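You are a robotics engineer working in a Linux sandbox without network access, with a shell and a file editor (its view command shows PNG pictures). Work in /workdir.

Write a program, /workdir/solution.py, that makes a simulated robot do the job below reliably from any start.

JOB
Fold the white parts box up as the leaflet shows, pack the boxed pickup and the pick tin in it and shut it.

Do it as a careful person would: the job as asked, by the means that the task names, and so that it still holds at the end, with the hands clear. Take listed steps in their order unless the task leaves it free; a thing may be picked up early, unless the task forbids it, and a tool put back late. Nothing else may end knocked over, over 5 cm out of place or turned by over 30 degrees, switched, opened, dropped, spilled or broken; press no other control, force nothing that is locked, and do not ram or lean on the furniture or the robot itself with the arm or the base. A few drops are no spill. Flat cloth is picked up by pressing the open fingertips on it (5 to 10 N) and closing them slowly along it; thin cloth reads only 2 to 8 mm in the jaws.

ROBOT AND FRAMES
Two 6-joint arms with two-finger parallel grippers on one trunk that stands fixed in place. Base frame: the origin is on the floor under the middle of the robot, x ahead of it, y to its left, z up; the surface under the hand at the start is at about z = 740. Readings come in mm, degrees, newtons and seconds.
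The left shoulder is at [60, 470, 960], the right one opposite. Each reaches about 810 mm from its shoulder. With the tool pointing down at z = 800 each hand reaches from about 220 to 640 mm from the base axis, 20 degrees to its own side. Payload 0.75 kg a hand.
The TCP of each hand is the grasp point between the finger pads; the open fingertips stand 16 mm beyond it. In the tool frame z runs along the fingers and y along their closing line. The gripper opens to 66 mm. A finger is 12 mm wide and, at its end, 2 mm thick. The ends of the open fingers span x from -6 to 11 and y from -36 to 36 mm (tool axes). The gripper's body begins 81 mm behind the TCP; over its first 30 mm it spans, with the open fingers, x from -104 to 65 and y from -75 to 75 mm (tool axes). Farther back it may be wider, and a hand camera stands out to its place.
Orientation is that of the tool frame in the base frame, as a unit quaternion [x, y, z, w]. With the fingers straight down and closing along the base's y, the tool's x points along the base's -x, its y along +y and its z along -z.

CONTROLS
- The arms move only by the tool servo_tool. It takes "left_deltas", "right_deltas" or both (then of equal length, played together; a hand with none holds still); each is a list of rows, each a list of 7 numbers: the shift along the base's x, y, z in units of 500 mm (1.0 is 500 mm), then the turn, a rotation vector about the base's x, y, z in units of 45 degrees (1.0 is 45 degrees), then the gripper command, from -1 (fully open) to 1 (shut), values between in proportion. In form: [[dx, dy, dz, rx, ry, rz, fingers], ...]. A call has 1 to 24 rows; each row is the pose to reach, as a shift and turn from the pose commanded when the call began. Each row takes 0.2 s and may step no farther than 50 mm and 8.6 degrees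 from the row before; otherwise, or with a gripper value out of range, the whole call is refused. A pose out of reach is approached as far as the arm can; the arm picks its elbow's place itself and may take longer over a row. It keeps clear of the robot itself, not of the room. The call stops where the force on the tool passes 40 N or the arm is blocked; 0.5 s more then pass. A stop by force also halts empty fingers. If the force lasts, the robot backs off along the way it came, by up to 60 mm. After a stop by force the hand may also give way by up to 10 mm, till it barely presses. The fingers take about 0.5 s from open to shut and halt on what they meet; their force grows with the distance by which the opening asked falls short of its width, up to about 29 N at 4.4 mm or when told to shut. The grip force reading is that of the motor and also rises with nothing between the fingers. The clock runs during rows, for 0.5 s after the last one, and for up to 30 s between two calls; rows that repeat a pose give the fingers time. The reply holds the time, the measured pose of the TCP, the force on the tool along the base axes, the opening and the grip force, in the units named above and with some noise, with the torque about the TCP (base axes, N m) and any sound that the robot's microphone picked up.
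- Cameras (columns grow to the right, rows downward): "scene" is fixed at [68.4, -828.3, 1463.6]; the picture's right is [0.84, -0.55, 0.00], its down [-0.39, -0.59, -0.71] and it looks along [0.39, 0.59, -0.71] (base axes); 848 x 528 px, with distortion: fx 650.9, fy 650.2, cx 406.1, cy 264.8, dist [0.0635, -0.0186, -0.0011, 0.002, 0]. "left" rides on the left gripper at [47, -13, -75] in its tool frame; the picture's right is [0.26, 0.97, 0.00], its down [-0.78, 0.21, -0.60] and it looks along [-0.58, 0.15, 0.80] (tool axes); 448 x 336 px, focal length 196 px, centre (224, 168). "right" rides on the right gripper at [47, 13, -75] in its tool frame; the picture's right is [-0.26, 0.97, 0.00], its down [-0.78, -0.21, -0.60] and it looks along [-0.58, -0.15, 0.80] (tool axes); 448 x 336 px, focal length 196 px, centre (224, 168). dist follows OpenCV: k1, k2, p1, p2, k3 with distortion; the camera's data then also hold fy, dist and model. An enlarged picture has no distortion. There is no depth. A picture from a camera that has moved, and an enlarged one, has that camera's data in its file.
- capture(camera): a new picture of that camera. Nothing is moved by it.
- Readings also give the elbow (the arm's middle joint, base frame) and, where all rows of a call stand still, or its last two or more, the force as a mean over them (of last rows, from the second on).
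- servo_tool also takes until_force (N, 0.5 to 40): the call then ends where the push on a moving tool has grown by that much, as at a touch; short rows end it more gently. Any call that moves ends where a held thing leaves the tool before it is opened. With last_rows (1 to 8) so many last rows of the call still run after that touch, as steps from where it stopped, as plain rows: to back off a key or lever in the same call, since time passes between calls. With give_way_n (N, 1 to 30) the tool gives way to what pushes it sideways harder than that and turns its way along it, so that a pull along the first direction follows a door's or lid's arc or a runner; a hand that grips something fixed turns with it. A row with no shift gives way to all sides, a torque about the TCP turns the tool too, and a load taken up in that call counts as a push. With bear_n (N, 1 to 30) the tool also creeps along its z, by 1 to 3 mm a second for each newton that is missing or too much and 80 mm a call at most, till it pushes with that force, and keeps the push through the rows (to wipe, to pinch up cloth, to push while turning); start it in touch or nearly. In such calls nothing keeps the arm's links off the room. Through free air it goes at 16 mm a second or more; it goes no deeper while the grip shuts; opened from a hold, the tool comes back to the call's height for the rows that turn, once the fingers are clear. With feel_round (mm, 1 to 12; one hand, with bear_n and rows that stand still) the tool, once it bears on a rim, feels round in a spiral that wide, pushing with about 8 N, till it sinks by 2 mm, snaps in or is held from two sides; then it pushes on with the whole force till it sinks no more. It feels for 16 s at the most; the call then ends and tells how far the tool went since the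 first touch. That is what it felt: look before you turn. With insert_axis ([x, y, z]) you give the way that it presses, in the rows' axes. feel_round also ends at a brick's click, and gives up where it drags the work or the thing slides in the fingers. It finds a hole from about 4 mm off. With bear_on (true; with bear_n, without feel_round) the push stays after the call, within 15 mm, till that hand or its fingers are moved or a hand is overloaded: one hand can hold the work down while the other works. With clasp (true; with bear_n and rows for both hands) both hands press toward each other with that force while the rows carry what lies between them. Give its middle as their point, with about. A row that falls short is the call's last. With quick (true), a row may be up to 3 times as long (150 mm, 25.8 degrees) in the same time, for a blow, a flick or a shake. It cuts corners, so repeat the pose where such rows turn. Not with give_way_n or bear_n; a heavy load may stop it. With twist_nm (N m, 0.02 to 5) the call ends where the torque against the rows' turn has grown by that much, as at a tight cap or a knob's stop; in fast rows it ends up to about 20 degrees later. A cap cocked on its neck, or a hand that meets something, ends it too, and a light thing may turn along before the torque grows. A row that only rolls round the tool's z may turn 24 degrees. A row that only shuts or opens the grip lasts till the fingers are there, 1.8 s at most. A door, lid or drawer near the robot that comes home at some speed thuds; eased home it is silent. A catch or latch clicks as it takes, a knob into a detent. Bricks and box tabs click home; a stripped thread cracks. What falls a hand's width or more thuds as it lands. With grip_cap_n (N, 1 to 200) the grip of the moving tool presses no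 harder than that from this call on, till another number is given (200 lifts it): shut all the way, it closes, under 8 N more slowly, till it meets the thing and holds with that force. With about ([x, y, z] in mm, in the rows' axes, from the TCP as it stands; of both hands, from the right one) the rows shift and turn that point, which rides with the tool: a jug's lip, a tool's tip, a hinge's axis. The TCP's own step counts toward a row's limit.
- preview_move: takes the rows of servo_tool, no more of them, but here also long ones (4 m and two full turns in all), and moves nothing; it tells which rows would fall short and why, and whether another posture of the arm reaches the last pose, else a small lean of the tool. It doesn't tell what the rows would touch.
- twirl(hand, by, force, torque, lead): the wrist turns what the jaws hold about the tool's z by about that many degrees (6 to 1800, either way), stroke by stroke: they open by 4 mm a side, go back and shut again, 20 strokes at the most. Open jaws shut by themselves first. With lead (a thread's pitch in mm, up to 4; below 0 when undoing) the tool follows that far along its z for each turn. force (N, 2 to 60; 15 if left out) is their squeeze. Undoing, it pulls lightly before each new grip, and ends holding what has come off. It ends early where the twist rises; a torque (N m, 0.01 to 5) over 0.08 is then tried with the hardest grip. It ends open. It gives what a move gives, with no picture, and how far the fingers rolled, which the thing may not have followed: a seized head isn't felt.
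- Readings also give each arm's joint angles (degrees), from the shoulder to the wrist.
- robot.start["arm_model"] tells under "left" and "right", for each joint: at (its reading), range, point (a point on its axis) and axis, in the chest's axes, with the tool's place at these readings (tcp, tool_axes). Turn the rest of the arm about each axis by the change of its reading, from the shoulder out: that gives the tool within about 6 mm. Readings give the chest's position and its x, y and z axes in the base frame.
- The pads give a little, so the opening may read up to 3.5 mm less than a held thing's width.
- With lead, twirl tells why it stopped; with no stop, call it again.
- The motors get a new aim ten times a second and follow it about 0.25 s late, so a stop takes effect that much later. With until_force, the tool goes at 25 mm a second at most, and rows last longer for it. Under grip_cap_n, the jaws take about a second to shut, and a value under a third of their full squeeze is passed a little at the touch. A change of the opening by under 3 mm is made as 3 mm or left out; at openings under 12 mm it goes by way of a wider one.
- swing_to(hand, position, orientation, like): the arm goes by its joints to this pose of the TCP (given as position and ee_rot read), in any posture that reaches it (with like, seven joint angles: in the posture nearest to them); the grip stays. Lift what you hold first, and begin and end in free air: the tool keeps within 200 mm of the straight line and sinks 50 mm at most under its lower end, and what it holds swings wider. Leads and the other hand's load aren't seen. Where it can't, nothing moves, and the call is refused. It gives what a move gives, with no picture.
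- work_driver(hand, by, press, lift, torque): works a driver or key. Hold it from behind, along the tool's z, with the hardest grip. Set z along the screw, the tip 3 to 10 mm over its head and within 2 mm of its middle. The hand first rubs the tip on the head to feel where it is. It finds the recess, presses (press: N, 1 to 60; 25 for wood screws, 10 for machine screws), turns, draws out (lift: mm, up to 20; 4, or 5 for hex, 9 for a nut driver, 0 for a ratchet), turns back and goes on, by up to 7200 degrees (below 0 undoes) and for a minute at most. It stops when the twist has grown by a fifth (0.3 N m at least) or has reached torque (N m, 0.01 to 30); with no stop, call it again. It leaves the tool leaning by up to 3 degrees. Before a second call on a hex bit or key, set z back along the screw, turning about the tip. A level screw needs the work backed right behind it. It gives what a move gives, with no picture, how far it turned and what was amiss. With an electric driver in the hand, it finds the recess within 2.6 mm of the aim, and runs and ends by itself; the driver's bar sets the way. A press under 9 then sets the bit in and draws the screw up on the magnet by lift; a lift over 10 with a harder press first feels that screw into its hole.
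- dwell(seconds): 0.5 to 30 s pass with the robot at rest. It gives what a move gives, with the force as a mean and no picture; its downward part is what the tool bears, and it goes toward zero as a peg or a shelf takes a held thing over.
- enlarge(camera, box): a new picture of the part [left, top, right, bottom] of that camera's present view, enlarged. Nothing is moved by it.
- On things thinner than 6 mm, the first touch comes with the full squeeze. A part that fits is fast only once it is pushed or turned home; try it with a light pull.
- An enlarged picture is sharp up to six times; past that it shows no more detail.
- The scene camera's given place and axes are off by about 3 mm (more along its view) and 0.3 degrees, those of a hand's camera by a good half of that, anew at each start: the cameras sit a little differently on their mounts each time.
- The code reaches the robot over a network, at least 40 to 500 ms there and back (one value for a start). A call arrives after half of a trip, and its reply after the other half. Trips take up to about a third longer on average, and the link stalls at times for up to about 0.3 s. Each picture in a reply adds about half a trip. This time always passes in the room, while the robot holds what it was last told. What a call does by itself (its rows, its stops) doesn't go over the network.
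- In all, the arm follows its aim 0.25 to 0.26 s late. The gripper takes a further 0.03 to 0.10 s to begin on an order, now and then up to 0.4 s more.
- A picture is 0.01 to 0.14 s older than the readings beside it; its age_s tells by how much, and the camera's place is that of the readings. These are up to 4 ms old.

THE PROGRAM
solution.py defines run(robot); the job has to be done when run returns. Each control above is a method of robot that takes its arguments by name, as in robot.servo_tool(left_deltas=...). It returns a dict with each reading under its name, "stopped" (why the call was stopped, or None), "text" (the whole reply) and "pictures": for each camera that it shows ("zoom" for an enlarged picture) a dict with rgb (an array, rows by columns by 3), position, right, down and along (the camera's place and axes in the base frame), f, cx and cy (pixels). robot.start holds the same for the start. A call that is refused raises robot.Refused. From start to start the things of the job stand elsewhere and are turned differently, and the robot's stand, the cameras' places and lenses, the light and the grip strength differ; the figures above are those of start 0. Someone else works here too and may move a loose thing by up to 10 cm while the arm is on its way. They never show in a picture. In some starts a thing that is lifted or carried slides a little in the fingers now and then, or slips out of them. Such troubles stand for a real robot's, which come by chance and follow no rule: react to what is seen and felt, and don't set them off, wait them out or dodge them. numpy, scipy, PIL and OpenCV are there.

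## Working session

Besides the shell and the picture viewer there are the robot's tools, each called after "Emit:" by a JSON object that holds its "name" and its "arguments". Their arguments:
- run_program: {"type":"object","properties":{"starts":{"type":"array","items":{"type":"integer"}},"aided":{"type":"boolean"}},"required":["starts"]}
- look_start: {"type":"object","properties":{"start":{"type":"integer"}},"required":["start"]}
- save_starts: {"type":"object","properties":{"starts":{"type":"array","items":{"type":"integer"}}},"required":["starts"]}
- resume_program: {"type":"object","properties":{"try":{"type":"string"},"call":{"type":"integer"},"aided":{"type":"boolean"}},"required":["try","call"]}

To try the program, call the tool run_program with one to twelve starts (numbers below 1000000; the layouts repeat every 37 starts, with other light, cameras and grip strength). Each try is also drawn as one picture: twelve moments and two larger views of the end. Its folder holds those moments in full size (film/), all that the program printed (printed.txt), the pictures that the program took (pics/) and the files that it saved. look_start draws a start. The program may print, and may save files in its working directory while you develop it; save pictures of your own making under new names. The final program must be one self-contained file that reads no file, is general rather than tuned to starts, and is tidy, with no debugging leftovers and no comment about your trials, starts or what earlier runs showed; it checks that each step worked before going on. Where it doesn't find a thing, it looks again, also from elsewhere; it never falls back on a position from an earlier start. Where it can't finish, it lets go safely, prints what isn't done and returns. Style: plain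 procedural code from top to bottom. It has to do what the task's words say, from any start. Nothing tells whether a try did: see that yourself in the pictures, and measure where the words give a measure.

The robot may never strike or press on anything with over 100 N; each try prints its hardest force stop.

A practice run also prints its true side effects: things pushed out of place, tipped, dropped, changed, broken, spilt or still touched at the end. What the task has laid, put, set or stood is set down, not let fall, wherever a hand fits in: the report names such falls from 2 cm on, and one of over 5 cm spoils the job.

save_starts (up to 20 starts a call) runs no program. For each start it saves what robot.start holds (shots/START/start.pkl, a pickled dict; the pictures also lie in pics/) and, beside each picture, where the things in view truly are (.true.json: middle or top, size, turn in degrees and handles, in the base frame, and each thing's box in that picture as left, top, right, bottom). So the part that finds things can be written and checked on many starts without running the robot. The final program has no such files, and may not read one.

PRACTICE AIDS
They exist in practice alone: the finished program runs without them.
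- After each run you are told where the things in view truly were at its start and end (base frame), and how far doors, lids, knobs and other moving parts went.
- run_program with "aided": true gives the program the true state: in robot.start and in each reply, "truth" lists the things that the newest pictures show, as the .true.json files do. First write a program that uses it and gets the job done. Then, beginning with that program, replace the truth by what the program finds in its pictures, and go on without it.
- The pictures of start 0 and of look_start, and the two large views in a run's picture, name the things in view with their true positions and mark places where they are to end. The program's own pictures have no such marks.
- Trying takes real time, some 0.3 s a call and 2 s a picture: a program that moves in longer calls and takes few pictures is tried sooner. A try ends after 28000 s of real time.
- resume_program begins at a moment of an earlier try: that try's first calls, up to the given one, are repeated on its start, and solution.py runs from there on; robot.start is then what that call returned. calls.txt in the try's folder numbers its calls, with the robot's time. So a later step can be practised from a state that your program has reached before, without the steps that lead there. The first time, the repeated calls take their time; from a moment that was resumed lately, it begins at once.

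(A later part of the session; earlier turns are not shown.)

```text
truly, at the start (base frame, mm): white parts box middle [376.0, -93.0, 741.0], turned -179.0 degrees; boxed pickup middle [507.0, 258.0, 750.0], turned 170.0 degrees; white parts box inside top [376.0, -95.0, 743.0], turned -179.0 degrees; pick tin middle [341.0, 172.0, 749.0], turned -44.0 degrees; white parts box right side middle [264.0, -94.0, 741.0], turned to -0.0 degrees (shut 90.0, open 0.0); white parts box right back ear middle [265.0, -201.0, 741.0], turned to 0.0 degrees (shut 90.0, open 0.0); white parts box right front ear middle [263.0, 13.0, 741.0], turned to -0.0 degrees (shut 90.0, open 0.0); white parts box back wall middle [377.0, -200.0, 741.0], turned to -0.0 degrees (shut 90.0, open 0.0); white parts box front wall middle [375.0, 14.0, 741.0], turned to -0.0 degrees (shut 90.0, open 0.0); white parts box wall top middle [375.0, 43.0, 741.0], turned to -0.0 degrees (shut 90.0, open 0.0); white parts box right lid wing middle [277.0, -307.0, 741.0], turned to 0.0 degrees (shut 90.0, open 0.0); white parts box inner wall middle [375.0, 71.0, 741.0], turned to -0.0 degrees (shut 90.0, open 0.0); white parts box lid middle [378.0, -302.0, 741.0], turned to 0.0 degrees (shut 90.0, open 0.0); white parts box left side middle [488.0, -92.0, 741.0], turned to 0.0 degrees (shut 90.0, open 0.0); white parts box left back ear middle [489.0, -199.0, 741.0], turned to 0.0 degrees (shut 90.0, open 0.0); red jack plug middle [473.0, 527.0, 747.0], turned -90.0 degrees
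truly, at the end (base frame, mm): white parts box middle [398.0, -34.0, 741.0], turned 179.0 degrees; white parts box inside top [398.0, -36.0, 743.0], turned 179.0 degrees; bush nut middle [341.0, -555.0, 753.0], turned -90.0 degrees; green power lead middle [390.0, 421.0, 743.0]; bush nut middle [341.0, -597.0, 753.0], turned -90.0 degrees; bush nut middle [341.0, -639.0, 753.0], turned -90.0 degrees; red jack plug middle [473.0, 527.0, 747.0], turned -90.0 degrees; green power plug middle [483.0, 452.0, 745.0], turned -90.0 degrees; peg board middle [324.0, -660.0, 749.0], turned -90.0 degrees; green power plug middle [483.0, 388.0, 745.0], turned -90.0 degrees; white parts box back wall middle [397.0, -117.0, 767.0], turned to 87.7 degrees (shut 90.0, open 0.0); machine head middle [326.0, -833.0, 759.0], turned 90.0 degrees
truly, parts that move: white parts box right side turns from 90 (shut) to 0 (open) degrees: -0 at the start, -0 to 158.8 on the way, 91.2 at the end; white parts box right back ear turns from 90 (shut) to 0 (open) degrees: 0 at the start, -63.9 to 172 on the way, 89.8 at the end; white parts box right front ear turns from 90 (shut) to 0 (open) degrees: -0 at the start, -63.6 to 172 on the way, 89.6 at the end; white parts box back wall turns from 90 (shut) to 0 (open) degrees: -0 at the start, -0.2 to 90.6 on the way, 87.7 at the end; white parts box front wall turns from 90 (shut) to 0 (open) degrees: -0 at the start, -0.2 to 90.6 on the way, 89.5 at the end; white parts box wall top turns from 90 (shut) to 0 (open) degrees: -0 at the start, -0.1 to 97.5 on the way, 93.2 at the end; white parts box right lid wing turns from 90 (shut) to 0 (open) degrees: 0 at the start, 0 to 172 on the way, 91.8 at the end; white parts box inner wall turns from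 90 (shut) to 0 (open) degrees: -0 at the start, -0.2 to 109.1 on the way, 86 at the end
Trying to raise the far wing: the right hand cannot reach its work.
The box is folded, packed and shut.

start 253: the program ran to its end; ended at 1799 s after 818 calls; force stops 0; side effects: none; picture: runs/082_start253/film.png
truly, at the start (base frame, mm): white parts box middle [401.0, -63.0, 741.0], turned 168.0 degrees; boxed pickup middle [548.0, 286.0, 750.0], turned 122.0 degrees; white parts box inside top [400.0, -65.0, 743.0], turned 168.0 degrees; pick tin middle [330.0, 239.0, 749.0], turned 16.0 degrees; green power plug middle [433.0, 438.0, 745.0], turned -90.0 degrees; white parts box right side middle [291.0, -39.0, 741.0], turned to -0.0 degrees (shut 90.0, open 0.0); white parts box back wall middle [378.0, -168.0, 741.0], turned to -0.0 degrees (shut 90.0, open 0.0); green power lead middle [340.0, 471.0, 743.0]; white parts box right back ear middle [268.0, -143.0, 741.0], turned to 0.0 degrees (shut 90.0, open 0.0); green power plug middle [433.0, 502.0, 745.0], turned -90.0 degrees; white parts box front wall middle [424.0, 42.0, 741.0], turned to -0.0 degrees (shut 90.0, open 0.0); white parts box inner wall middle [436.0, 98.0, 741.0], turned to -0.0 degrees (shut 90.0, open 0.0); white parts box right front ear middle [314.0, 66.0, 741.0], turned to -0.0 degrees (shut 90.0, open 0.0); white parts box left side middle [510.0, -87.0, 741.0], turned to 0.0 degrees (shut 90.0, open 0.0); white parts box wall top middle [430.0, 70.0, 741.0], turned to -0.0 degrees (shut 90.0, open 0.0); white parts box left back ear middle [487.0, -191.0, 741.0], turned to 0.0 degrees (shut 90.0, open 0.0)
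truly, at the end (base frame, mm): white parts box middle [396.0, -41.0, 741.0], turned 178.0 degrees; white parts box inside top [396.0, -42.0, 743.0], turned 178.0 degrees; bush nut middle [291.0, -505.0, 753.0], turned -90.0 degrees; green power lead middle [340.0, 471.0, 743.0]; bush nut middle [291.0, -547.0, 753.0], turned -90.0 degrees; bush nut middle [291.0, -589.0, 753.0], turned -90.0 degrees; green power plug middle [433.0, 438.0, 745.0], turned -90.0 degrees; green power plug middle [433.0, 502.0, 745.0], turned -90.0 degrees; peg board middle [274.0, -610.0, 749.0], turned -90.0 degrees; red jack plug middle [423.0, 577.0, 747.0], turned -90.0 degrees; machine head middle [277.0, -783.0, 759.0], turned 90.0 degrees; white parts box back wall middle [393.0, -123.0, 767.0], turned to 87.7 degrees (shut 90.0, open 0.0); machine head middle [277.0, -838.0, 759.0], turned 90.0 degrees
truly, parts that move: white parts box right side turns from 90 (shut) to 0 (open) degrees: -0 at the start, -0 to 159 on the way, 91.2 at the end; white parts box back wall turns from 90 (shut) to 0 (open) degrees: -0 at the start, -0.2 to 90.6 on the way, 87.7 at the end; white parts box right back ear turns from 90 (shut) to 0 (open) degrees: 0 at the start, -63.1 to 172 on the way, 89.6 at the end; white parts box front wall turns from 90 (shut) to 0 (open) degrees: -0 at the start, -0.1 to 90.6 on the way, 89.5 at the end; white parts box inner wall turns from 90 (shut) to 0 (open) degrees: -0 at the start, -0.2 to 109.1 on the way, 87.7 at the end; white parts box right front ear turns from 90 (shut) to 0 (open) degrees: -0 at the start, -62.8 to 172 on the way, 89.6 at the end; white parts box left side turns from 90 (shut) to 0 (open) degrees: 0 at the start, 0 to 156.2 on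 the way, 91.1 at the end; white parts box wall top turns from 90 (shut) to 0 (open) degrees: -0 at the start, -0 to 97.2 on the way, 91.5 at the end
The box is folded, packed and shut.

start 256: the program ran to its end; ended at 177 s after 87 calls; force stops 0; side effects: none; picture: runs/082_start256/film.png
truly, at the start (base frame, mm): white parts box middle [274.0, -198.0, 741.0], turned -149.0 degrees; boxed pickup middle [546.0, 23.0, 750.0], turned -62.0 degrees; white parts box inside top [275.0, -200.0, 743.0], turned -149.0 degrees; pick tin middle [370.0, 66.0, 749.0], turned -158.0 degrees; white parts box back wall middle [330.0, -290.0, 741.0], turned to -0.0 degrees (shut 90.0, open 0.0); white parts box left back ear middle [425.0, -231.0, 741.0], turned to 0.0 degrees (shut 90.0, open 0.0); leaflet middle [597.0, -274.0, 873.0], turned -78.0 degrees; white parts box lid middle [383.0, -377.0, 741.0], turned to 0.0 degrees (shut 90.0, open 0.0); white parts box left lid wing middle [472.0, -327.0, 741.0], turned to 0.0 degrees (shut 90.0, open 0.0); white parts box left side middle [370.0, -140.0, 741.0], turned to 0.0 degrees (shut 90.0, open 0.0); white parts box right back ear middle [234.0, -348.0, 741.0], turned to 0.0 degrees (shut 90.0, open 0.0); white parts box right lid wing middle [298.0, -433.0, 741.0], turned to 0.0 degrees (shut 90.0, open 0.0); white parts box lid flap middle [434.0, -461.0, 741.0], turned to 0.0 degrees (shut 90.0, open 0.0); white parts box left front ear middle [314.0, -48.0, 741.0], turned to -0.0 degrees (shut 90.0, open 0.0); white parts box right side middle [178.0, -257.0, 741.0], turned to 0.0 degrees (shut 90.0, open 0.0); white parts box inner wall middle [189.0, -58.0, 741.0], turned to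 -0.0 degrees (shut 90.0, open 0.0)
truly, at the end (base frame, mm): white parts box middle [274.0, -198.0, 741.0], turned -149.0 degrees; boxed pickup middle [546.0, 23.0, 750.0], turned -62.0 degrees; white parts box inside top [275.0, -200.0, 743.0], turned -149.0 degrees; pick tin middle [395.0, 212.0, 749.0], turned -99.0 degrees; bush nut middle [191.0, -705.0, 753.0], turned -90.0 degrees; bush nut middle [191.0, -747.0, 753.0], turned -90.0 degrees; red jack plug middle [323.0, 377.0, 747.0], turned -90.0 degrees; bush nut middle [191.0, -789.0, 753.0], turned -90.0 degrees; peg board middle [174.0, -810.0, 749.0], turned -90.0 degrees; green power plug middle [333.0, 302.0, 745.0], turned -90.0 degrees; green power lead middle [240.0, 271.0, 743.0]; green power plug middle [333.0, 238.0, 745.0], turned -90.0 degrees; white parts box right lid wing middle [298.0, -433.0, 741.0], turned to 0.0 degrees (shut 90.0, open 0.0); wiring chart middle [636.0, 550.0, 873.0], turned -90.0 degrees; machine head middle [176.0, -983.0, 759.0], turned 90.0 degrees; white parts box right back ear middle [234.0, -348.0, 741.0], turned to 0.0 degrees (shut 90.0, open 0.0)
truly, parts that move: white parts box back wall turns from 90 (shut) to 0 (open) degrees: -0 at the start, -0 to -0 on the way, -0 at the end; white parts box left back ear turns from 90 (shut) to 0 (open) degrees: 0 at the start, 0 to 0 on the way, 0 at the end; white parts box lid turns from 90 (shut) to 0 (open) degrees: 0 at the start, 0 to 0 on the way, 0 at the end; white parts box left lid wing turns from 90 (shut) to 0 (open) degrees: 0 at the start, 0 to 0 on the way, 0 at the end; white parts box left side turns from 90 (shut) to 0 (open) degrees: 0 at the start, 0 to 0 on the way, 0 at the end; white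 parts box right back ear turns from 90 (shut) to 0 (open) degrees: 0 at the start, 0 to 0 on the way, 0 at the end; white parts box right lid wing turns from 90 (shut) to 0 (open) degrees: 0 at the start, 0 to 0 on the way, 0 at the end; white parts box lid flap turns from 90 (shut) to 0 (open) degrees: 0 at the start, 0 to 0 on the way, 0 at the end
Trying to make room: the pickup is out of reach.
Trying to make room: the pickup is out of reach.
Trying to make room: the pickup is out of reach.
Trying to make room: the pickup is out of reach.
Not done: make room, raise the near side, raise the far side, turn in the far back ear, turn in the near back ear, turn in the far front ear, turn in the near front ear, close the front wall, raise the near wing, raise the far wing, raise the flap, pack the box, shut the lid

start 259: the program ran to its end; ended at 441 s after 202 calls; force stops 0; side effects: none; picture: runs/082_start259/film.png
truly, at the start (base frame, mm): white parts box middle [440.0, -264.0, 741.0], turned 179.0 degrees; boxed pickup middle [420.0, 114.0, 750.0], turned 105.0 degrees; white parts box inside top [440.0, -266.0, 743.0], turned 179.0 degrees; pick tin middle [436.0, -1.0, 749.0], turned -179.0 degrees; white parts box back wall middle [438.0, -372.0, 741.0], turned to -0.0 degrees (shut 90.0, open 0.0); white parts box right side middle [328.0, -263.0, 741.0], turned to 0.0 degrees (shut 90.0, open 0.0); white parts box right back ear middle [326.0, -370.0, 741.0], turned to 0.0 degrees (shut 90.0, open 0.0); white parts box inner wall middle [442.0, -100.0, 741.0], turned to -0.0 degrees (shut 90.0, open 0.0); white parts box wall top middle [442.0, -128.0, 741.0], turned to -0.0 degrees (shut 90.0, open 0.0); white parts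 box right front ear middle [329.0, -155.0, 741.0], turned to -0.0 degrees (shut 90.0, open 0.0); white parts box left side middle [552.0, -266.0, 741.0], turned to 0.0 degrees (shut 90.0, open 0.0); white parts box left back ear middle [550.0, -373.0, 741.0], turned to 0.0 degrees (shut 90.0, open 0.0); white parts box front wall middle [441.0, -157.0, 741.0], turned to -0.0 degrees (shut 90.0, open 0.0); white parts box lid middle [437.0, -474.0, 741.0], turned to 0.0 degrees (shut 90.0, open 0.0); white parts box right lid wing middle [335.0, -475.0, 741.0], turned to 0.0 degrees (shut 90.0, open 0.0); green power plug middle [433.0, 238.0, 745.0], turned -90.0 degrees
truly, at the end (base frame, mm): white parts box middle [440.0, -264.0, 741.0], turned 179.0 degrees; boxed pickup middle [401.0, 133.0, 787.0], turned -85.0 degrees; white parts box inside top [440.0, -266.0, 743.0], turned 179.0 degrees; pick tin middle [511.0, 217.0, 749.0], turned 171.0 degrees; white parts box right lid wing middle [335.0, -475.0, 741.0], turned to 0.0 degrees (shut 90.0, open 0.0); white parts box right back ear middle [326.0, -370.0, 741.0], turned to 0.0 degrees (shut 90.0, open 0.0); red jack plug middle [423.0, 377.0, 747.0], turned -90.0 degrees; white parts box lid middle [437.0, -474.0, 741.0], turned to 0.0 degrees (shut 90.0, open 0.0); white parts box back wall middle [438.0, -372.0, 741.0], turned to -0.0 degrees (shut 90.0, open 0.0); white parts box lid flap middle [436.0, -571.0, 741.0], turned to 0.0 degrees (shut 90.0, open 0.0); green power lead middle [340.0, 271.0, 743.0]; white parts box right side middle [328.0, -263.0, 741.0], turned to 0.0 degrees (shut 90.0, open 0.0); green power plug middle [433.0, 302.0, 745.0], turned -90.0 degrees; bush nut middle [291.0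, -705.0, 753.0], turned -90.0 degrees; white parts box left lid wing middle [539.0, -478.0, 741.0], turned to 0.0 degrees (shut 90.0, open 0.0); green power plug middle [433.0, 238.0, 745.0], turned -90.0 degrees
truly, parts that move: white parts box back wall turns from 90 (shut) to 0 (open) degrees: -0 at the start, -0 to -0 on the way, -0 at the end; white parts box right side turns from 90 (shut) to 0 (open) degrees: 0 at the start, 0 to 0 on the way, 0 at the end; white parts box right back ear turns from 90 (shut) to 0 (open) degrees: 0 at the start, 0 to 0 on the way, 0 at the end; white parts box inner wall turns from 90 (shut) to 0 (open) degrees: -0 at the start, -0 to -0 on the way, -0 at the end; white parts box wall top turns from 90 (shut) to 0 (open) degrees: -0 at the start, -0 to -0 on the way, -0 at the end; white parts box right front ear turns from 90 (shut) to 0 (open) degrees: -0 at the start, -0 to -0 on the way, -0 at the end; white parts box left side turns from 90 (shut) to 0 (open) degrees: 0 at the start, 0 to 0 on the way, 0 at the end; white parts box left back ear turns from 90 (shut) to 0 (open) degrees: 0 at the start, 0 to 0 on the way, 0 at the end
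Trying to make room: the pickup is nowhere to be seen.
Trying to make room: the pickup is nowhere to be seen.
Trying to make room: the pickup is nowhere to be seen.
Trying to make room: the pickup is nowhere to be seen.
Not done: make room, raise the near side, raise the far side, turn in the far back ear, turn in the near back ear, turn in the far front ear, turn in the near front ear, close the front wall, raise the near wing, raise the far wing, raise the flap, pack the box, shut the lid

start 262: the program ran to its end; ended at 1847 s after 817 calls; force stops 0; side effects: none; picture: runs/082_start262/film.png
truly, at the start (base frame, mm): white parts box middle [468.0, -124.0, 741.0], turned 176.0 degrees; boxed pickup middle [490.0, 246.0, 750.0], turned 40.0 degrees; white parts box inside top [468.0, -125.0, 743.0], turned 176.0 degrees; pick tin middle [615.0, 80.0, 749.0], turned -16.0 degrees; white parts box right side middle [356.0, -117.0, 741.0], turned to -0.0 degrees (shut 90.0, open 0.0); white parts box right back ear middle [350.0, -223.0, 741.0], turned to 0.0 degrees (shut 90.0, open 0.0); white parts box right front ear middle [363.0, -9.0, 741.0], turned to -0.0 degrees (shut 90.0, open 0.0); white parts box back wall middle [461.0, -231.0, 741.0], turned to -0.0 degrees (shut 90.0, open 0.0); white parts box front wall middle [475.0, -16.0, 741.0], turned to -0.0 degrees (shut 90.0, open 0.0); green power lead middle [440.0, 421.0, 743.0]; green power plug middle [533.0, 388.0, 745.0], turned -90.0 degrees; white parts box inner wall middle [478.0, 41.0, 741.0], turned to -0.0 degrees (shut 90.0, open 0.0); white parts box right lid wing middle [353.0, -329.0, 741.0], turned to 0.0 degrees (shut 90.0, open 0.0); white parts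 box wall top middle [477.0, 12.0, 741.0], turned to -0.0 degrees (shut 90.0, open 0.0); white parts box lid middle [455.0, -332.0, 741.0], turned to 0.0 degrees (shut 90.0, open 0.0); white parts box left side middle [580.0, -130.0, 741.0], turned to 0.0 degrees (shut 90.0, open 0.0)
truly, at the end (base frame, mm): white parts box middle [406.0, -47.0, 741.0], turned 179.0 degrees; white parts box inside top [406.0, -48.0, 743.0], turned 179.0 degrees; bush nut middle [391.0, -555.0, 753.0], turned -90.0 degrees; bush nut middle [391.0, -597.0, 753.0], turned -90.0 degrees; green power lead middle [440.0, 421.0, 743.0]; peg board middle [374.0, -660.0, 749.0], turned -90.0 degrees; red jack plug middle [523.0, 527.0, 747.0], turned -90.0 degrees; green power plug middle [533.0, 452.0, 745.0], turned -90.0 degrees; green power plug middle [533.0, 388.0, 745.0], turned -90.0 degrees; white parts box right back ear middle [346.0, -124.0, 767.0], turned to 89.5 degrees (shut 90.0, open 0.0); white parts box back wall middle [404.0, -129.0, 767.0], turned to 87.7 degrees (shut 90.0, open 0.0); machine head middle [376.0, -833.0, 759.0], turned 90.0 degrees
truly, parts that move: white parts box right side turns from 90 (shut) to 0 (open) degrees: -0 at the start, -0 to 153.5 on the way, 89.7 at the end; white parts box right back ear turns from 90 (shut) to 0 (open) degrees: 0 at the start, -45.3 to 172 on the way, 89.5 at the end; white parts box right front ear turns from 90 (shut) to 0 (open) degrees: -0 at the start, -45 to 172 on the way, 89.6 at the end; white parts box back wall turns from 90 (shut) to 0 (open) degrees: -0 at the start, -0.3 to 90.6 on the way, 87.7 at the end; white parts box front wall turns from 90 (shut) to 0 (open) degrees: -0 at the start,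 -0.1 to 90.7 on the way, 89.5 at the end; white parts box inner wall turns from 90 (shut) to 0 (open) degrees: -0 at the start, -0 to 107.1 on the way, 86.9 at the end; white parts box right lid wing turns from 90 (shut) to 0 (open) degrees: 0 at the start, 0 to 172 on the way, 92.6 at the end; white parts box wall top turns from 90 (shut) to 0 (open) degrees: -0 at the start, -0.2 to 97.4 on the way, 92.3 at the end
The box is folded, packed and shut.

start 265: the program ran to its end; ended at 1889 s after 828 calls; force stops 0; side effects: none; picture: runs/082_start265/film.png
truly, at the start (base frame, mm): white parts box middle [381.0, -161.0, 741.0], turned -148.0 degrees; boxed pickup middle [424.0, 248.0, 750.0], turned -179.0 degrees; white parts box inside top [382.0, -162.0, 743.0], turned -148.0 degrees; pick tin middle [406.0, 114.0, 749.0], turned 8.0 degrees; white parts box front wall middle [324.0, -70.0, 741.0], turned to -0.0 degrees (shut 90.0, open 0.0); white parts box wall top middle [308.0, -46.0, 741.0], turned to -0.0 degrees (shut 90.0, open 0.0); white parts box right side middle [286.0, -221.0, 741.0], turned to -0.0 degrees (shut 90.0, open 0.0); white parts box right front ear middle [229.0, -130.0, 741.0], turned to -0.0 degrees (shut 90.0, open 0.0); white parts box inner wall middle [293.0, -22.0, 741.0], turned to -0.0 degrees (shut 90.0, open 0.0); white parts box left side middle [476.0, -100.0, 741.0], turned to 0.0 degrees (shut 90.0, open 0.0); white parts box left front ear middle [418.0, -10.0, 741.0], turned to -0.0 degrees (shut 90.0, open 0.0); white parts box back wall middle [439.0, -251.0, 741.0], turned to -0.0 degrees (shut 90.0, open 0.0); white parts box right back ear middle [344.0, -311.0, 741.0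], turned to 0.0 degrees (shut 90.0, open 0.0); white parts box left back ear middle [533.0, -191.0, 741.0], turned to 0.0 degrees (shut 90.0, open 0.0); white parts box lid middle [493.0, -337.0, 741.0], turned to 0.0 degrees (shut 90.0, open 0.0); green power plug middle [433.0, 338.0, 745.0], turned -90.0 degrees
truly, at the end (base frame, mm): white parts box middle [392.0, -31.0, 741.0], turned -179.0 degrees; white parts box inside top [393.0, -33.0, 743.0], turned -179.0 degrees; green power lead middle [340.0, 371.0, 743.0]; red jack plug middle [423.0, 477.0, 747.0], turned -90.0 degrees; bush nut middle [291.0, -605.0, 753.0], turned -90.0 degrees; green power plug middle [433.0, 402.0, 745.0], turned -90.0 degrees; bush nut middle [291.0, -647.0, 753.0], turned -90.0 degrees; green power plug middle [433.0, 338.0, 745.0], turned -90.0 degrees; bush nut middle [291.0, -689.0, 753.0], turned -90.0 degrees; peg board middle [274.0, -710.0, 749.0], turned -90.0 degrees; white parts box back wall middle [394.0, -114.0, 767.0], turned to 87.7 degrees (shut 90.0, open 0.0)
truly, parts that move: white parts box front wall turns from 90 (shut) to 0 (open) degrees: -0 at the start, -0.2 to 90.6 on the way, 89.5 at the end; white parts box wall top turns from 90 (shut) to 0 (open) degrees: -0 at the start, -0 to 97.2 on the way, 92.4 at the end; white parts box right side turns from 90 (shut) to 0 (open) degrees: -0 at the start, -0 to 160 on the way, 90.3 at the end; white parts box right front ear turns from 90 (shut) to 0 (open) degrees: -0 at the start, -66.7 to 172 on the way, 89.6 at the end; white parts box inner wall turns from 90 (shut) to 0 (open) degrees: -0 at the start, -0.1 to 112.4 on the way, 86.8 at the end; white parts box left side turns from 90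 (shut) to 0 (open) degrees: 0 at the start, 0 to 152.5 on the way, 89.7 at the end; white parts box left front ear turns from 90 (shut) to 0 (open) degrees: -0 at the start, -41.4 to 172 on the way, 89.6 at the end; white parts box back wall turns from 90 (shut) to 0 (open) degrees: -0 at the start, -0.1 to 90.6 on the way, 87.7 at the end
The box is folded, packed and shut.

start 268: the program ran to its end; ended at 1903 s after 939 calls; force stops 1, the hardest at 40 N; side effects: none; picture: runs/082_start268/film.png
truly, at the start (base frame, mm): white parts box middle [406.0, -213.0, 741.0], turned -171.0 degrees; boxed pickup middle [608.0, 135.0, 750.0], turned -8.0 degrees; white parts box inside top [406.0, -215.0, 743.0], turned -171.0 degrees; pick tin middle [423.0, 111.0, 749.0], turned -96.0 degrees; white parts box right side middle [295.0, -231.0, 741.0], turned to -0.0 degrees (shut 90.0, open 0.0); white parts box right back ear middle [312.0, -336.0, 741.0], turned to 0.0 degrees (shut 90.0, open 0.0); white parts box right front ear middle [279.0, -124.0, 741.0], turned to -0.0 degrees (shut 90.0, open 0.0); white parts box back wall middle [423.0, -319.0, 741.0], turned to -0.0 degrees (shut 90.0, open 0.0); red jack plug middle [473.0, 427.0, 747.0], turned -90.0 degrees; white parts box front wall middle [389.0, -107.0, 741.0], turned to -0.0 degrees (shut 90.0, open 0.0); white parts box wall top middle [385.0, -78.0, 741.0], turned to -0.0 degrees (shut 90.0, open 0.0); white parts box left side middle [517.0, -195.0, 741.0], turned to 0.0 degrees (shut 90.0, open 0.0); white parts box inner wall middle [380.0, -50.0, 741.0], turned to -0.0 degrees (shut 90.0, open 0.0); white parts box left back ear middle [534.0, -301.0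, 741.0], turned to 0.0 degrees (shut 90.0, open 0.0); white parts box left front ear middle [500.0, -89.0, 741.0], turned to -0.0 degrees (shut 90.0, open 0.0); white parts box right lid wing middle [339.0, -439.0, 741.0], turned to 0.0 degrees (shut 90.0, open 0.0)
truly, at the end (base frame, mm): white parts box middle [386.0, -56.0, 741.0], turned 177.0 degrees; white parts box inside top [386.0, -57.0, 743.0], turned 177.0 degrees; red jack plug middle [473.0, 427.0, 747.0], turned -90.0 degrees; green power lead middle [390.0, 321.0, 743.0]; bush nut middle [341.0, -655.0, 753.0], turned -90.0 degrees; green power plug middle [483.0, 352.0, 745.0], turned -90.0 degrees; bush nut middle [341.0, -697.0, 753.0], turned -90.0 degrees; green power plug middle [483.0, 288.0, 745.0], turned -90.0 degrees; bush nut middle [341.0, -739.0, 753.0], turned -90.0 degrees; peg board middle [324.0, -760.0, 749.0], turned -90.0 degrees; white parts box back wall middle [382.0, -138.0, 767.0], turned to 87.7 degrees (shut 90.0, open 0.0); white parts box lid middle [386.0, -63.0, 789.0], turned to 94.8 degrees (shut 90.0, open 0.0); white parts box right lid wing middle [305.0, -57.0, 769.0], turned to 92.5 degrees (shut 90.0, open 0.0)
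truly, parts that move: white parts box right side turns from 90 (shut) to 0 (open) degrees: -0 at the start, -0 to 160.3 on the way, 91.2 at the end; white parts box right back ear turns from 90 (shut) to 0 (open) degrees: 0 at the start, -67.2 to 172 on the way, 89.5 at the end; white parts box right front ear turns from 90 (shut) to 0 (open) degrees: -0 at the start, -67 to 172 on the way, 89.6 at the end; white parts box back wall turns from 90 (shut) to 0 (open) degrees: -0 at the start, -0.5 to 90.6 on the way, 87.7 at the end; white parts box front wall turns from 90 (shut) to 0 (open) degrees: -0 at the start, -0.1 to 90.5 on the way, 89.5 at the end; white parts box wall top turns from 90 (shut) to 0 (open) degrees: -0 at the start, -0.8 to 97.1 on the way, 93.4 at the end; white parts box left side turns from 90 (shut) to 0 (open) degrees: 0 at the start, 0 to 153.3 on the way, 89.7 at the end; white parts box inner wall turns from 90 (shut) to 0 (open) degrees: -0 at the start, -0.1 to 109.6 on the way, 85.8 at the end
Trying to shut the lid: the right hand cannot reach its work.
The box is folded, packed and shut.

start 271: the program ran to its end; ended at 2066 s after 820 calls; force stops 0; side effects: none; picture: runs/082_start271/film.png
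truly, at the start (base frame, mm): white parts box middle [425.0, -79.0, 741.0], turned -175.0 degrees; boxed pickup middle [501.0, 188.0, 750.0], turned -14.0 degrees; white parts box inside top [425.0, -81.0, 743.0], turned -175.0 degrees; pick tin middle [392.0, 169.0, 749.0], turned -171.0 degrees; white parts box inner wall middle [412.0, 85.0, 741.0], turned to -0.0 degrees (shut 90.0, open 0.0); white parts box right front ear middle [304.0, 20.0, 741.0], turned to -0.0 degrees (shut 90.0, open 0.0); white parts box right side middle [313.0, -88.0, 741.0], turned to -0.0 degrees (shut 90.0, open 0.0); white parts box wall top middle [414.0, 57.0, 741.0], turned to -0.0 degrees (shut 90.0, open 0.0); white parts box front wall middle [416.0, 28.0, 741.0], turned to -0.0 degrees (shut 90.0, open 0.0); white parts box right back ear middle [321.0, -194.0, 741.0], turned to 0.0 degrees (shut 90.0, open 0.0); white parts box back wall middle [433.0, -186.0, 741.0], turned to -0.0 degrees (shut 90.0, open 0.0); white parts box left front ear middle [528.0, 37.0, 741.0], turned to -0.0 degrees (shut 90.0, open 0.0); white parts box right lid wing middle [340.0, -299.0, 741.0], turned to 0.0 degrees (shut 90.0, open 0.0); white parts box left side middle [536.0, -70.0, 741.0], turned to 0.0 degrees (shut 90.0, open 0.0); white parts box lid middle [441.0, -287.0, 741.0], turned to 0.0 degrees (shut 90.0, open 0.0); green power lead middle [390.0, 421.0, 743.0]
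truly, at the end (base frame, mm): white parts box middle [390.0, -37.0, 741.0], turned 179.0 degrees; white parts box inside top [390.0, -38.0, 743.0], turned 179.0 degrees; bush nut middle [341.0, -555.0, 753.0], turned -90.0 degrees; green power lead middle [390.0, 421.0, 743.0]; bush nut middle [341.0, -597.0, 753.0], turned -90.0 degrees; bush nut middle [341.0, -639.0, 753.0], turned -90.0 degrees; red jack plug middle [473.0, 527.0, 747.0], turned -90.0 degrees; green power plug middle [483.0, 452.0, 745.0], turned -90.0 degrees; peg board middle [324.0, -660.0, 749.0], turned -90.0 degrees; green power plug middle [483.0, 388.0, 745.0], turned -90.0 degrees; white parts box right back ear middle [331.0, -114.0, 767.0], turned to 89.5 degrees (shut 90.0, open 0.0); white parts box back wall middle [389.0, -119.0, 767.0], turned to 87.7 degrees (shut 90.0, open 0.0); machine head middle [326.0, -833.0, 759.0], turned 90.0 degrees
truly, parts that move: white parts box inner wall turns from 90 (shut) to 0 (open) degrees: -0 at the start, -0.1 to 110.3 on the way, 88 at the end; white parts box right front ear turns from 90 (shut) to 0 (open) degrees: -0 at the start, -49.3 to 172 on the way, 89.6 at the end; white parts box right side turns from 90 (shut) to 0 (open) degrees: -0 at the start, -0 to 154.8 on the way, 89.9 at the end; white parts box wall top turns from 90 (shut) to 0 (open) degrees: -0 at the start, -0 to 97.4 on the way, 91.2 at the end; white parts box front wall turns from 90 (shut) to 0 (open) degrees: -0 at the start, -0.2 to 90.5 on the way, 89.4 at the end; white parts box right back ear turns from 90 (shut) to 0 (open) degrees: 0 at the start, -49.7 to 172 on the way, 89.5 at the end; white parts box back wall turns from 90 (shut) to 0 (open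) degrees: -0 at the start, -0.6 to 90.6 on the way, 87.7 at the end; white parts box left front ear turns from 90 (shut) to 0 (open) degrees: -0 at the start, -49.8 to 172 on the way, 89.6 at the end
The box is folded, packed and shut.

start 274: the program ran to its end; ended at 1786 s after 863 calls; force stops 0; side effects: none; picture: runs/082_start274/film.png
truly, at the start (base frame, mm): white parts box middle [343.0, -58.0, 741.0], turned 164.0 degrees; boxed pickup middle [329.0, 306.0, 750.0], turned 89.0 degrees; white parts box inside top [343.0, -60.0, 743.0], turned 164.0 degrees; pick tin middle [270.0, 151.0, 749.0], turned 55.0 degrees; white parts box inner wall middle [388.0, 100.0, 741.0], turned to -0.0 degrees (shut 90.0, open 0.0); white parts box right side middle [235.0, -27.0, 741.0], turned to -0.0 degrees (shut 90.0, open 0.0); white parts box wall top middle [380.0, 73.0, 741.0], turned to -0.0 degrees (shut 90.0, open 0.0); white parts box right back ear middle [206.0, -130.0, 741.0], turned to 0.0 degrees (shut 90.0, open 0.0); white parts box back wall middle [314.0, -161.0, 741.0], turned to -0.0 degrees (shut 90.0, open 0.0); white parts box right front ear middle [265.0, 76.0, 741.0], turned to -0.0 degrees (shut 90.0, open 0.0); white parts box front wall middle [372.0, 45.0, 741.0], turned to -0.0 degrees (shut 90.0, open 0.0); white parts box left side middle [451.0, -89.0, 741.0], turned to 0.0 degrees (shut 90.0, open 0.0); white parts box left back ear middle [421.0, -191.0, 741.0], turned to 0.0 degrees (shut 90.0, open 0.0); white parts box right lid wing middle [187.0, -234.0, 741.0], turned to 0.0 degrees (shut 90.0, open 0.0); white parts box lid middle [286.0, -259.0, 741.0], turned to 0.0 degrees (shut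 90.0, open 0.0); white parts box left front ear middle [480.0, 15.0, 741.0], turned to -0.0 degrees (shut 90.0, open 0.0)
truly, at the end (base frame, mm): white parts box middle [391.0, -42.0, 741.0], turned 179.0 degrees; white parts box inside top [391.0, -43.0, 743.0], turned 179.0 degrees; bush nut middle [291.0, -505.0, 753.0], turned -90.0 degrees; green power lead middle [340.0, 471.0, 743.0]; bush nut middle [291.0, -547.0, 753.0], turned -90.0 degrees; bush nut middle [291.0, -589.0, 753.0], turned -90.0 degrees; green power plug middle [433.0, 438.0, 745.0], turned -90.0 degrees; green power plug middle [433.0, 502.0, 745.0], turned -90.0 degrees; peg board middle [274.0, -610.0, 749.0], turned -90.0 degrees; machine head middle [276.0, -783.0, 759.0], turned 90.0 degrees; white parts box back wall middle [389.0, -124.0, 767.0], turned to 87.7 degrees (shut 90.0, open 0.0)
truly, parts that move: white parts box inner wall turns from 90 (shut) to 0 (open) degrees: -0 at the start, -0.2 to 107.6 on the way, 84.4 at the end; white parts box right side turns from 90 (shut) to 0 (open) degrees: -0 at the start, -0 to 161.5 on the way, 91.2 at the end; white parts box wall top turns from 90 (shut) to 0 (open) degrees: -0 at the start, -0 to 98.1 on the way, 94.7 at the end; white parts box right back ear turns from 90 (shut) to 0 (open) degrees: 0 at the start, -72.9 to 172 on the way, 89.5 at the end; white parts box back wall turns from 90 (shut) to 0 (open) degrees: -0 at the start, -0.4 to 90.6 on the way, 87.7 at the end; white parts box right front ear turns from 90 (shut) to 0 (open) degrees: -0 at the start, -72.7 to 172 on the way, 89.6 at the end; white parts box front wall turns from 90 (shut) to 0 (open) degrees: -0 at the start, -0.2 to 90.5 on the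 way, 89.5 at the end; white parts box left side turns from 90 (shut) to 0 (open) degrees: 0 at the start, 0 to 152.9 on the way, 89.8 at the end
The box is folded, packed and shut.
```

```bash
cd /workdir && sed -n 1543,1760p solution.py && grep -n -A75 "^ITEMS" solution.py | cut -c1-170; ls runs/082_start259/pics/*.png | xargs -n1 basename | tr '\n' ' '
```

```text
# ---------------------------------------------------------------- moving the things to pack

def find_item(item):
    """Look from the scene camera, then from over where the item was last seen, then all over the bench."""
    spots = [PLACES[item][:2]] if item in PLACES else []
    spots += [(x, y) for y in (150, -50, 330) for x in (380, 270, 490)]
    for picture in views(*[('left', x, y) for x, y in spots]):
        if see_item(picture, item):
            return
    raise Failed(f'the {item} is nowhere to be seen')


def grasp(place, lean, gap, up=0.):
    """The left hand's pose for an item at a place; the jaws close across the place's direction."""
    point = in_box([place[0], place[1], place[3] + 12.5 + 4 * abs(sin(lean)) + up])
    return point, turn(0, 0, place[2] - MEAN[2]) @ turn(0, lean, 0) @ DOWN, tip_of() - [0, 0, 7], gap


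def room_round(item, place, points):
    """The least room, from all but the item itself, at some points (along, across, up) of a place."""
    points = np.array(points, float) @ turn(0, 0, place[2]).T + place[[0, 1, 3]]
    room = card_distance(in_box(points), panel_frames(MEAN[3:17])).min()
    if place[3] == BENCH:
        room = min(room, NOW['room'][cells(points)].min())
    for other in set(PLACES) - {item}:
        outline = cv2.convexHull(np.float32(item_corners(other, PLACES[other])[:, :2]))
        room = min(room, *(-cv2.pointPolygonTest(outline, tuple(point[:2]), True) for point in points))
    return room


def finger_room(item, place):
    return room_round(item, place, [(0, side * across, up) for side in (1, -1) for across, up in ((37, 18), (45, 30))])


def body_room(item, place):
    outline = np.array(ITEMS[item][3])
    points = outline[::3] if item == 'tin' else outline[0] * list(itertools.product(np.linspace(-1, 1, 7), (-1, 0, 1)))
    return room_round(item, place, [(*at, 24) for at in points] + [(0, 0, 24)])


def carry_height():
    """How high an item is lifted: no higher than the walls need."""
    return 76. if angle('far side') > 5 else 34.


def ways_to_take(item):
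    x, y, spin, level = PLACES[item]
    return [np.array([x, y, yaw, level]) for yaw in (range(0, 360, 20) if item == 'tin' else (spin, spin + 180))]


def plan_carry(item, goals):
    """The lean of the hand, its direction at the item and the place, of some (cost, place), that go best together."""
    takes = [(max(0, 16 - finger_room(item, take)) + abs((take[2] + 230) % 360 - 180) / 90, take) for take in ways_to_take(item)]
    goals = [(cost, place + [0, 0, half, 0]) for cost, place in goals for half in (0, 180)]
    plans = []
    for lean in (0, 12, -12, 24, -24, 36, -36):
        def poses(place):
            return [grasp(place, lean, FULL, up) for up in ((0, carry_height()) if place[3] > BENCH else (0,))]

        (first, take), (second, goal) = easiest('left', takes, poses), easiest('left', goals, poses)
        if min(first, second) > 0:
            plans.append((min(first, second, 14) - abs(lean) / 4 + min(finger_room(item, take), 12), lean, take, goal))
    if not plans:
        raise Failed(f'the {item} is out of reach')
    return max(plans, key=lambda plan: plan[0])[1:]


def spot_item(item, place, lean):
    """Look at an item from over a place, and from beside that if it glares or a finger hides it."""
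    for offset, up in (((0, 0), 70), ((-30, 25), 90), ((-45, -20), 120)):
        point, R, tip, gap = grasp(place + [*offset, 0, 0], lean, FULL, up)
        fly('left', above('left', point, R, tip, 0), R, tip, gap)
        if see_item(photo('left'), item):
            return
    find_item(item)


def holding(item):
    return ARMS['left']['gap'] == 0 and abs(opening('left') - ITEMS[item][2]) < 5


def stays_at(item, take):
    """Whether an item was last seen at about a place, which is then made exact."""
    shift, spin = PLACES[item] - take, (PLACES[item][2] - take[2] + 90) % 180 - 90
    shift[2] = spin if item == 'pickup' else 0
    take += shift
    return np.linalg.norm(shift) < 16


def pick_up(item, take, lean):
    """Close the jaws on an item, with a last look from close by; False if it is gone from its place."""
    spot_item(item, take, lean)
    if not stays_at(item, take):
        return False
    gap = ITEMS[item][2] + 10 if finger_room(item, take) < 3 or take[3] > BENCH else FULL
    fly('left', *grasp(take, lean, gap, 30), height=60)
    if see_item(photo('left'), item) and not stays_at(item, take):
        return False
    glide('left', line('left', *grasp(take, lean, gap), pace=7, after=line('left', *grasp(take, lean, gap, 24))))
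    play({'left': line('left', *grasp(take, lean, 0), least=7)}, grip_cap_n=20)
    if holding(item):
        glide('left', line('left', *grasp(take, lean, 0, 20), pace=7))
    return holding(item)


def move_over(goal, lean):
    """Lift what the hand holds and carry it, level, to over a place."""
    point, R, tip, _ = grasp(goal, lean, 0, carry_height())
    start, axes = tool_in_box('left', tip)
    plan = line('left', above('left', start, axes, tip, point[2]), axes, tip, 0, pace=15)
    change = solve('left', above('left', point, R, tip, 0), R, tip) - plan[-1][0]
    spin = np.degrees(np.arctan2(axes[:, 1] @ np.cross(R[:, 1], UP), axes[:, 1] @ R[:, 1]))
    spin += 360 * round((change[0] - change[5] - spin) / 360)
    for left in np.linspace(1, 0, 9)[1:]:
        via, turned = point + left * (start - point) * [1, 1, 0], turn(0, 0, -left * spin) @ R
        plan = line('left', above('left', via, turned, tip, 0), turned, tip, 0, pace=22, after=plan)
    glide('left', plan)


def set_down(item, goal, lean):
    """Lower an item at a place till it bears; False if it is lost on the way or comes down on something."""
    point, R, tip, _ = grasp(goal, lean, 0)
    move_over(goal, lean)
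    if goal[3] > BENCH:
        watch('left')
    glide('left', line('left', point + 14 * UP, R, tip, 0, pace=12))
    plan = line('left', point - UP, R, tip, 0, pace=4)
    done = holding(item) and play({'left': line('left', point - UP, R, tip, 0, -2 * UP, after=plan)})
    if holding(item) and tool_in_box('left', tip)[0][2] > point[2] + 6.5:
        if goal[3] == BENCH:
            NOW['room'] = np.minimum(NOW['room'], np.linalg.norm(PLAN[..., :2] - goal[:2], axis=2) - 20)
        return False
    return done


def carry(item, places):
    """Take an item from above and set it down at one of some places; False if it moves or slips away."""
    lean, take, goal = plan_carry(item, places(item))
    try:
        done = pick_up(item, take, lean) and set_down(item, goal, lean)
    except Failed as trouble:
        print(f'carrying the {item}: {trouble}')
        done = False
    if holding(item) and not done:
        set_down(item, take, lean)
    point, R = tool_in_box('left', tip_of())
    play({'left': line('left', point, R, tip_of(), max(opening('left'), ITEMS[item][2] + 9), least=4)})
    play({'left': rise('left', 90)})
    if done:
        spot_item(item, goal, lean)
    else:
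        find_item(item)
        find_blank()
    return done


def packed(item):
    corners = in_box(item_corners(item, PLACES[item]))
    return (np.abs(corners[:, 0]) < 76).all() and (np.abs(corners[:, 1] + 8) < 72).all() and angle('front') > 80


def in_the_way(item, place, margin=0.):
    x, y = item_corners(item, place).T[:2] - [[work_x()], [margin]]
    return ((y < 110) & (x < 170 + margin) | (y < 182) & (np.abs(x) < 125 + margin)).any()


def free_places(item):
    """The roomiest places, with a cost, on the bench to the left of the work."""
    places = []
    for x, y, yaw in itertools.product(range(270, 610, 12), range(140, 400, 7), (0, 90)):
        place = np.array([x, y, yaw, BENCH], float)
        if x > NOW['edge'] + 55 and NOW['room'][cells(place)] > 10 and not in_the_way(item, place, 5):
            reach = max(0, np.linalg.norm(place[:2] - SHOULDER['left'][:2]) - 540)
            room = 2 * min(body_room(item, place), 12) + min(finger_room(item, place), 12)
            places.append((abs(y - 235) / 15 + abs(x - PLACES[item][0]) / 60 + reach / 4 - room, place))
    return sorted(places, key=lambda pair: pair[0])[:30]


def clear_way():
    """Stand the things to pack aside, if they lie where the blank is to be folded."""
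    for item in ITEMS:
        find_item(item)
    for _ in range(12):
        blocking = [item for item in ('tin', 'pickup') if in_the_way(item, PLACES[item])]
        if not blocking:
            return
        carry(blocking[0], free_places)
    raise Failed('the things to pack stay in the way')


def places_inside(item):
    """The roomiest places, with a cost, on the box's floor; the pickup goes along one side."""
    origin, axes = box_pose()
    spots = itertools.product((-36, 36), (-8,), (90,))
    if item == 'tin':
        spots = itertools.product((-40, 0, 40), (-42, -25, -8, 10, 26), (0, 90))
    places = [np.r_[(origin + axes @ [u, v, 0])[:2], MEAN[2] + yaw, BENCH + 2 * HALF_CARD] for u, v, yaw in spots]
    places = sorted(((-min(body_room(item, place), 16) - min(finger_room(item, place), 16), place) for place in places),
                    key=lambda pair: pair[0])
    return [(cost, place) for cost, place in places[:6] if cost < places[0][0] + 12]


def pack():
    """Set both things in the box. One that is far off is first brought nearer; one that fell in is set down anew."""
    for item in ITEMS:
        find_item(item)
        for _ in range(8):
            if not packed(item):
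                find_blank()
                bring_to(PACKING)
                far = np.linalg.norm(PLACES[item][:2] - SHOULDER['left'][:2]) > 620 and PLACES[item][3] == BENCH
                laid = carry(item, free_places if far else places_inside)
                if not laid and packed(item) and max(finger_room(item, take) for take in ways_to_take(item)) > 2:
                    carry(item, places_inside)
        if not packed(item):
            raise Failed(f'the {item} is not in the box')


585:ITEMS = {       # colour channel, height, width in the jaws, outline
586-    'pickup': (2, 21., 45., [(47.5 * a, 22.5 * b) for a in (1, -1) for b in (1, -1)]),
587-    'tin': (0, 19., 50., [(25 * cos(a), 25 * sin(a)) for a in range(0, 360, 12)])}
588-PLACES = {}     # x, y, turn and the height of what it stands on, base frame
589-COMPASS = np.array([(cos(a), sin(a)) for a in range(0, 360, 8)])
590-
591-
592-def item_corners(item, place):
593-    _, height, _, outline = ITEMS[item]
594-    return np.array([(*at, z) for at in outline for z in (0, height)]) @ turn(0, 0, place[2]).T + place[[0, 1, 3]]
595-
596-
597-def coloured(picture, channel, least):
598-    """Mask of the pixels that are blue (2) or red (0) by at least some share, whatever the colour of the light."""
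599-    rgb = cv2.GaussianBlur(np.float32(picture['rgb']), (0, 0), .7 if least > .1 else 1.2)
600-    light = np.median(rgb[picture['grey'] > .45], axis=0)
601-    rgb *= 128 / light
602-    own, green, other = rgb[..., channel], rgb[..., 1], rgb[..., 2 - channel]
603-    mask = (own - np.maximum(green, other) > 5 + least * own) & (green - other < (1.2 if channel else .45) * (own - green))
604-    return cv2.morphologyEx(np.uint8(mask), cv2.MORPH_CLOSE, disc(2))
605-
606-
607-def hulls_in(mask):
608-    """Convex outlines of a mask's larger patches, singly and in groups, since glare may split a thing."""
609-    patches = cv2.findContours(mask, cv2.RETR_EXTERNAL, cv2.CHAIN_APPROX_NONE)[0]
610-    patches = sorted((patch for patch in patches if cv2.contourArea(patch) > 25), key=cv2.contourArea, reverse=True)
611-    groups = [[patch] for patch in patches] + [group for count in (2, 3) for group in itertools.combinations(patches[:5], count)]
612-    hulls = [(cv2.convexHull(np.vstack(group)), sum(map(cv2.contourArea, group))) for group in groups]
613-    return [np.float64(hull[:, 0]) for hull, area in hulls if 120 < cv2.contourArea(hull) < 6 * area]
614-
615-
616-def fit_item(picture, item, outline):
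617-    """The place at which an item fills an outline of pixels, and the mean miss in mm; None if it cannot."""
618-    eye, R = camera_pose(picture)
619-    height = ITEMS[item][1]
620-    ray = R @ [*((outline.mean(0) - [picture['cx'], picture['cy']]) / picture['f']), 1]
621-    if ray[2] > -.2:
622-        return None
623-    middle = onto_bench(eye, eye + ray, BENCH + height)
624-    origin, axes = box_pose()
625-    level = BENCH + 2 * HALF_CARD * (np.abs((middle - origin) @ axes)[:2] < 80).all()
626-    scale = (middle - eye) @ R[:, 2] / picture['f']
627-    reach = outline @ COMPASS.T
628-    clear = sample(picture['open'], (outline[reach.argmax(0)] + 3 * COMPASS)[None])[0] > .99
629-
630-    def misses(x):
631-        model = project(picture, item_corners(item, np.r_[x[:3], level])) @ COMPASS.T
632-        return np.r_[((model.max(0) + x[3] - reach.max(0)) * scale)[clear], 2 * x[3]]
633-
634-    if clear.mean() < .55:
635-        return None
636-    fit = min((least_squares(misses, [*middle[:2], spin, 0], loss='soft_l1', max_nfev=25)
637-               for spin in ((0, 60, 120) if item == 'pickup' else (0,))), key=lambda fit: fit.cost)
638-    return np.r_[fit.x[:3], level], np.abs(fit.fun).mean()
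639-
640-
641-def see_item(picture, item):
642-    """Find an item in a picture, by ever paler colours till it fits well, and note its place."""
643-    fits = []
644-    for least in (.14, .08, .04, .01):
645-        if not any(miss < .8 for _, miss in fits):
646-            found = [fit_item(picture, item, hull) for hull in hulls_in(coloured(picture, ITEMS[item][0], least))]
647-            fits += [fit for fit in found if fit and fit[1] < 1.4 and NOW['edge'] + 10 < fit[0][0] < 720 and abs(fit[0][1]) < 450]
648-    fits.sort(key=lambda fit: fit[1])
649-    if fits:
650-        PLACES[item] = fits[0][0]
651-    return bool(fits)
652-
653-
654-# ---------------------------------------------------------------- moving the soft arms
655-# Each joint is a spring with dry friction. A plan is a list of true joint angles, joint torques
656-# to bear on the work and openings; the command leads the plan by what spring and friction take.
657-
658-STIFFNESS = np.radians([64, 240, 227, 20, 37, 10])     # N m a degree
659-DOWN = turn(0, 180, 0)
660-FULL = 66.
000_left.png 000_right.png 000_scene.png 004_scene.png 005_zoom.png 007_scene.png 010_left.png 014_left.png 019_left.png 023_left.png 026_left.png 030_right.png 034_right.png 038_right.png 042_right.png 046_right.png 048_scene.png 049_zoom.png 050_scene.png 051_scene.png 052_scene.png 056_left.png 059_left.png 073_left.png 077_left.png 080_left.png 088_scene.png 090_left.png 094_left.png 098_left.png 102_left.png 105_left.png 109_left.png 114_left.png 118_left.png 121_left.png 125_left.png 127_zoom.png 128_scene.png 130_left.png 134_left.png 137_left.png 141_left.png 144_left.png 149_left.png 152_left.png 156_left.png 159_left.png 163_left.png 165_zoom.png 166_scene.png 168_left.png 171_left.png 175_left.png 178_left.png 182_left.png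 186_left.png 191_left.png 194_left.png 197_left.png 201_left.png 203_zoom.png 204_scene.png 206_left.png 209_left.png 213_left.png 216_left.png 219_left.png 224_left.png 228_left.png 232_left.png 235_left.png 238_left.png 
```

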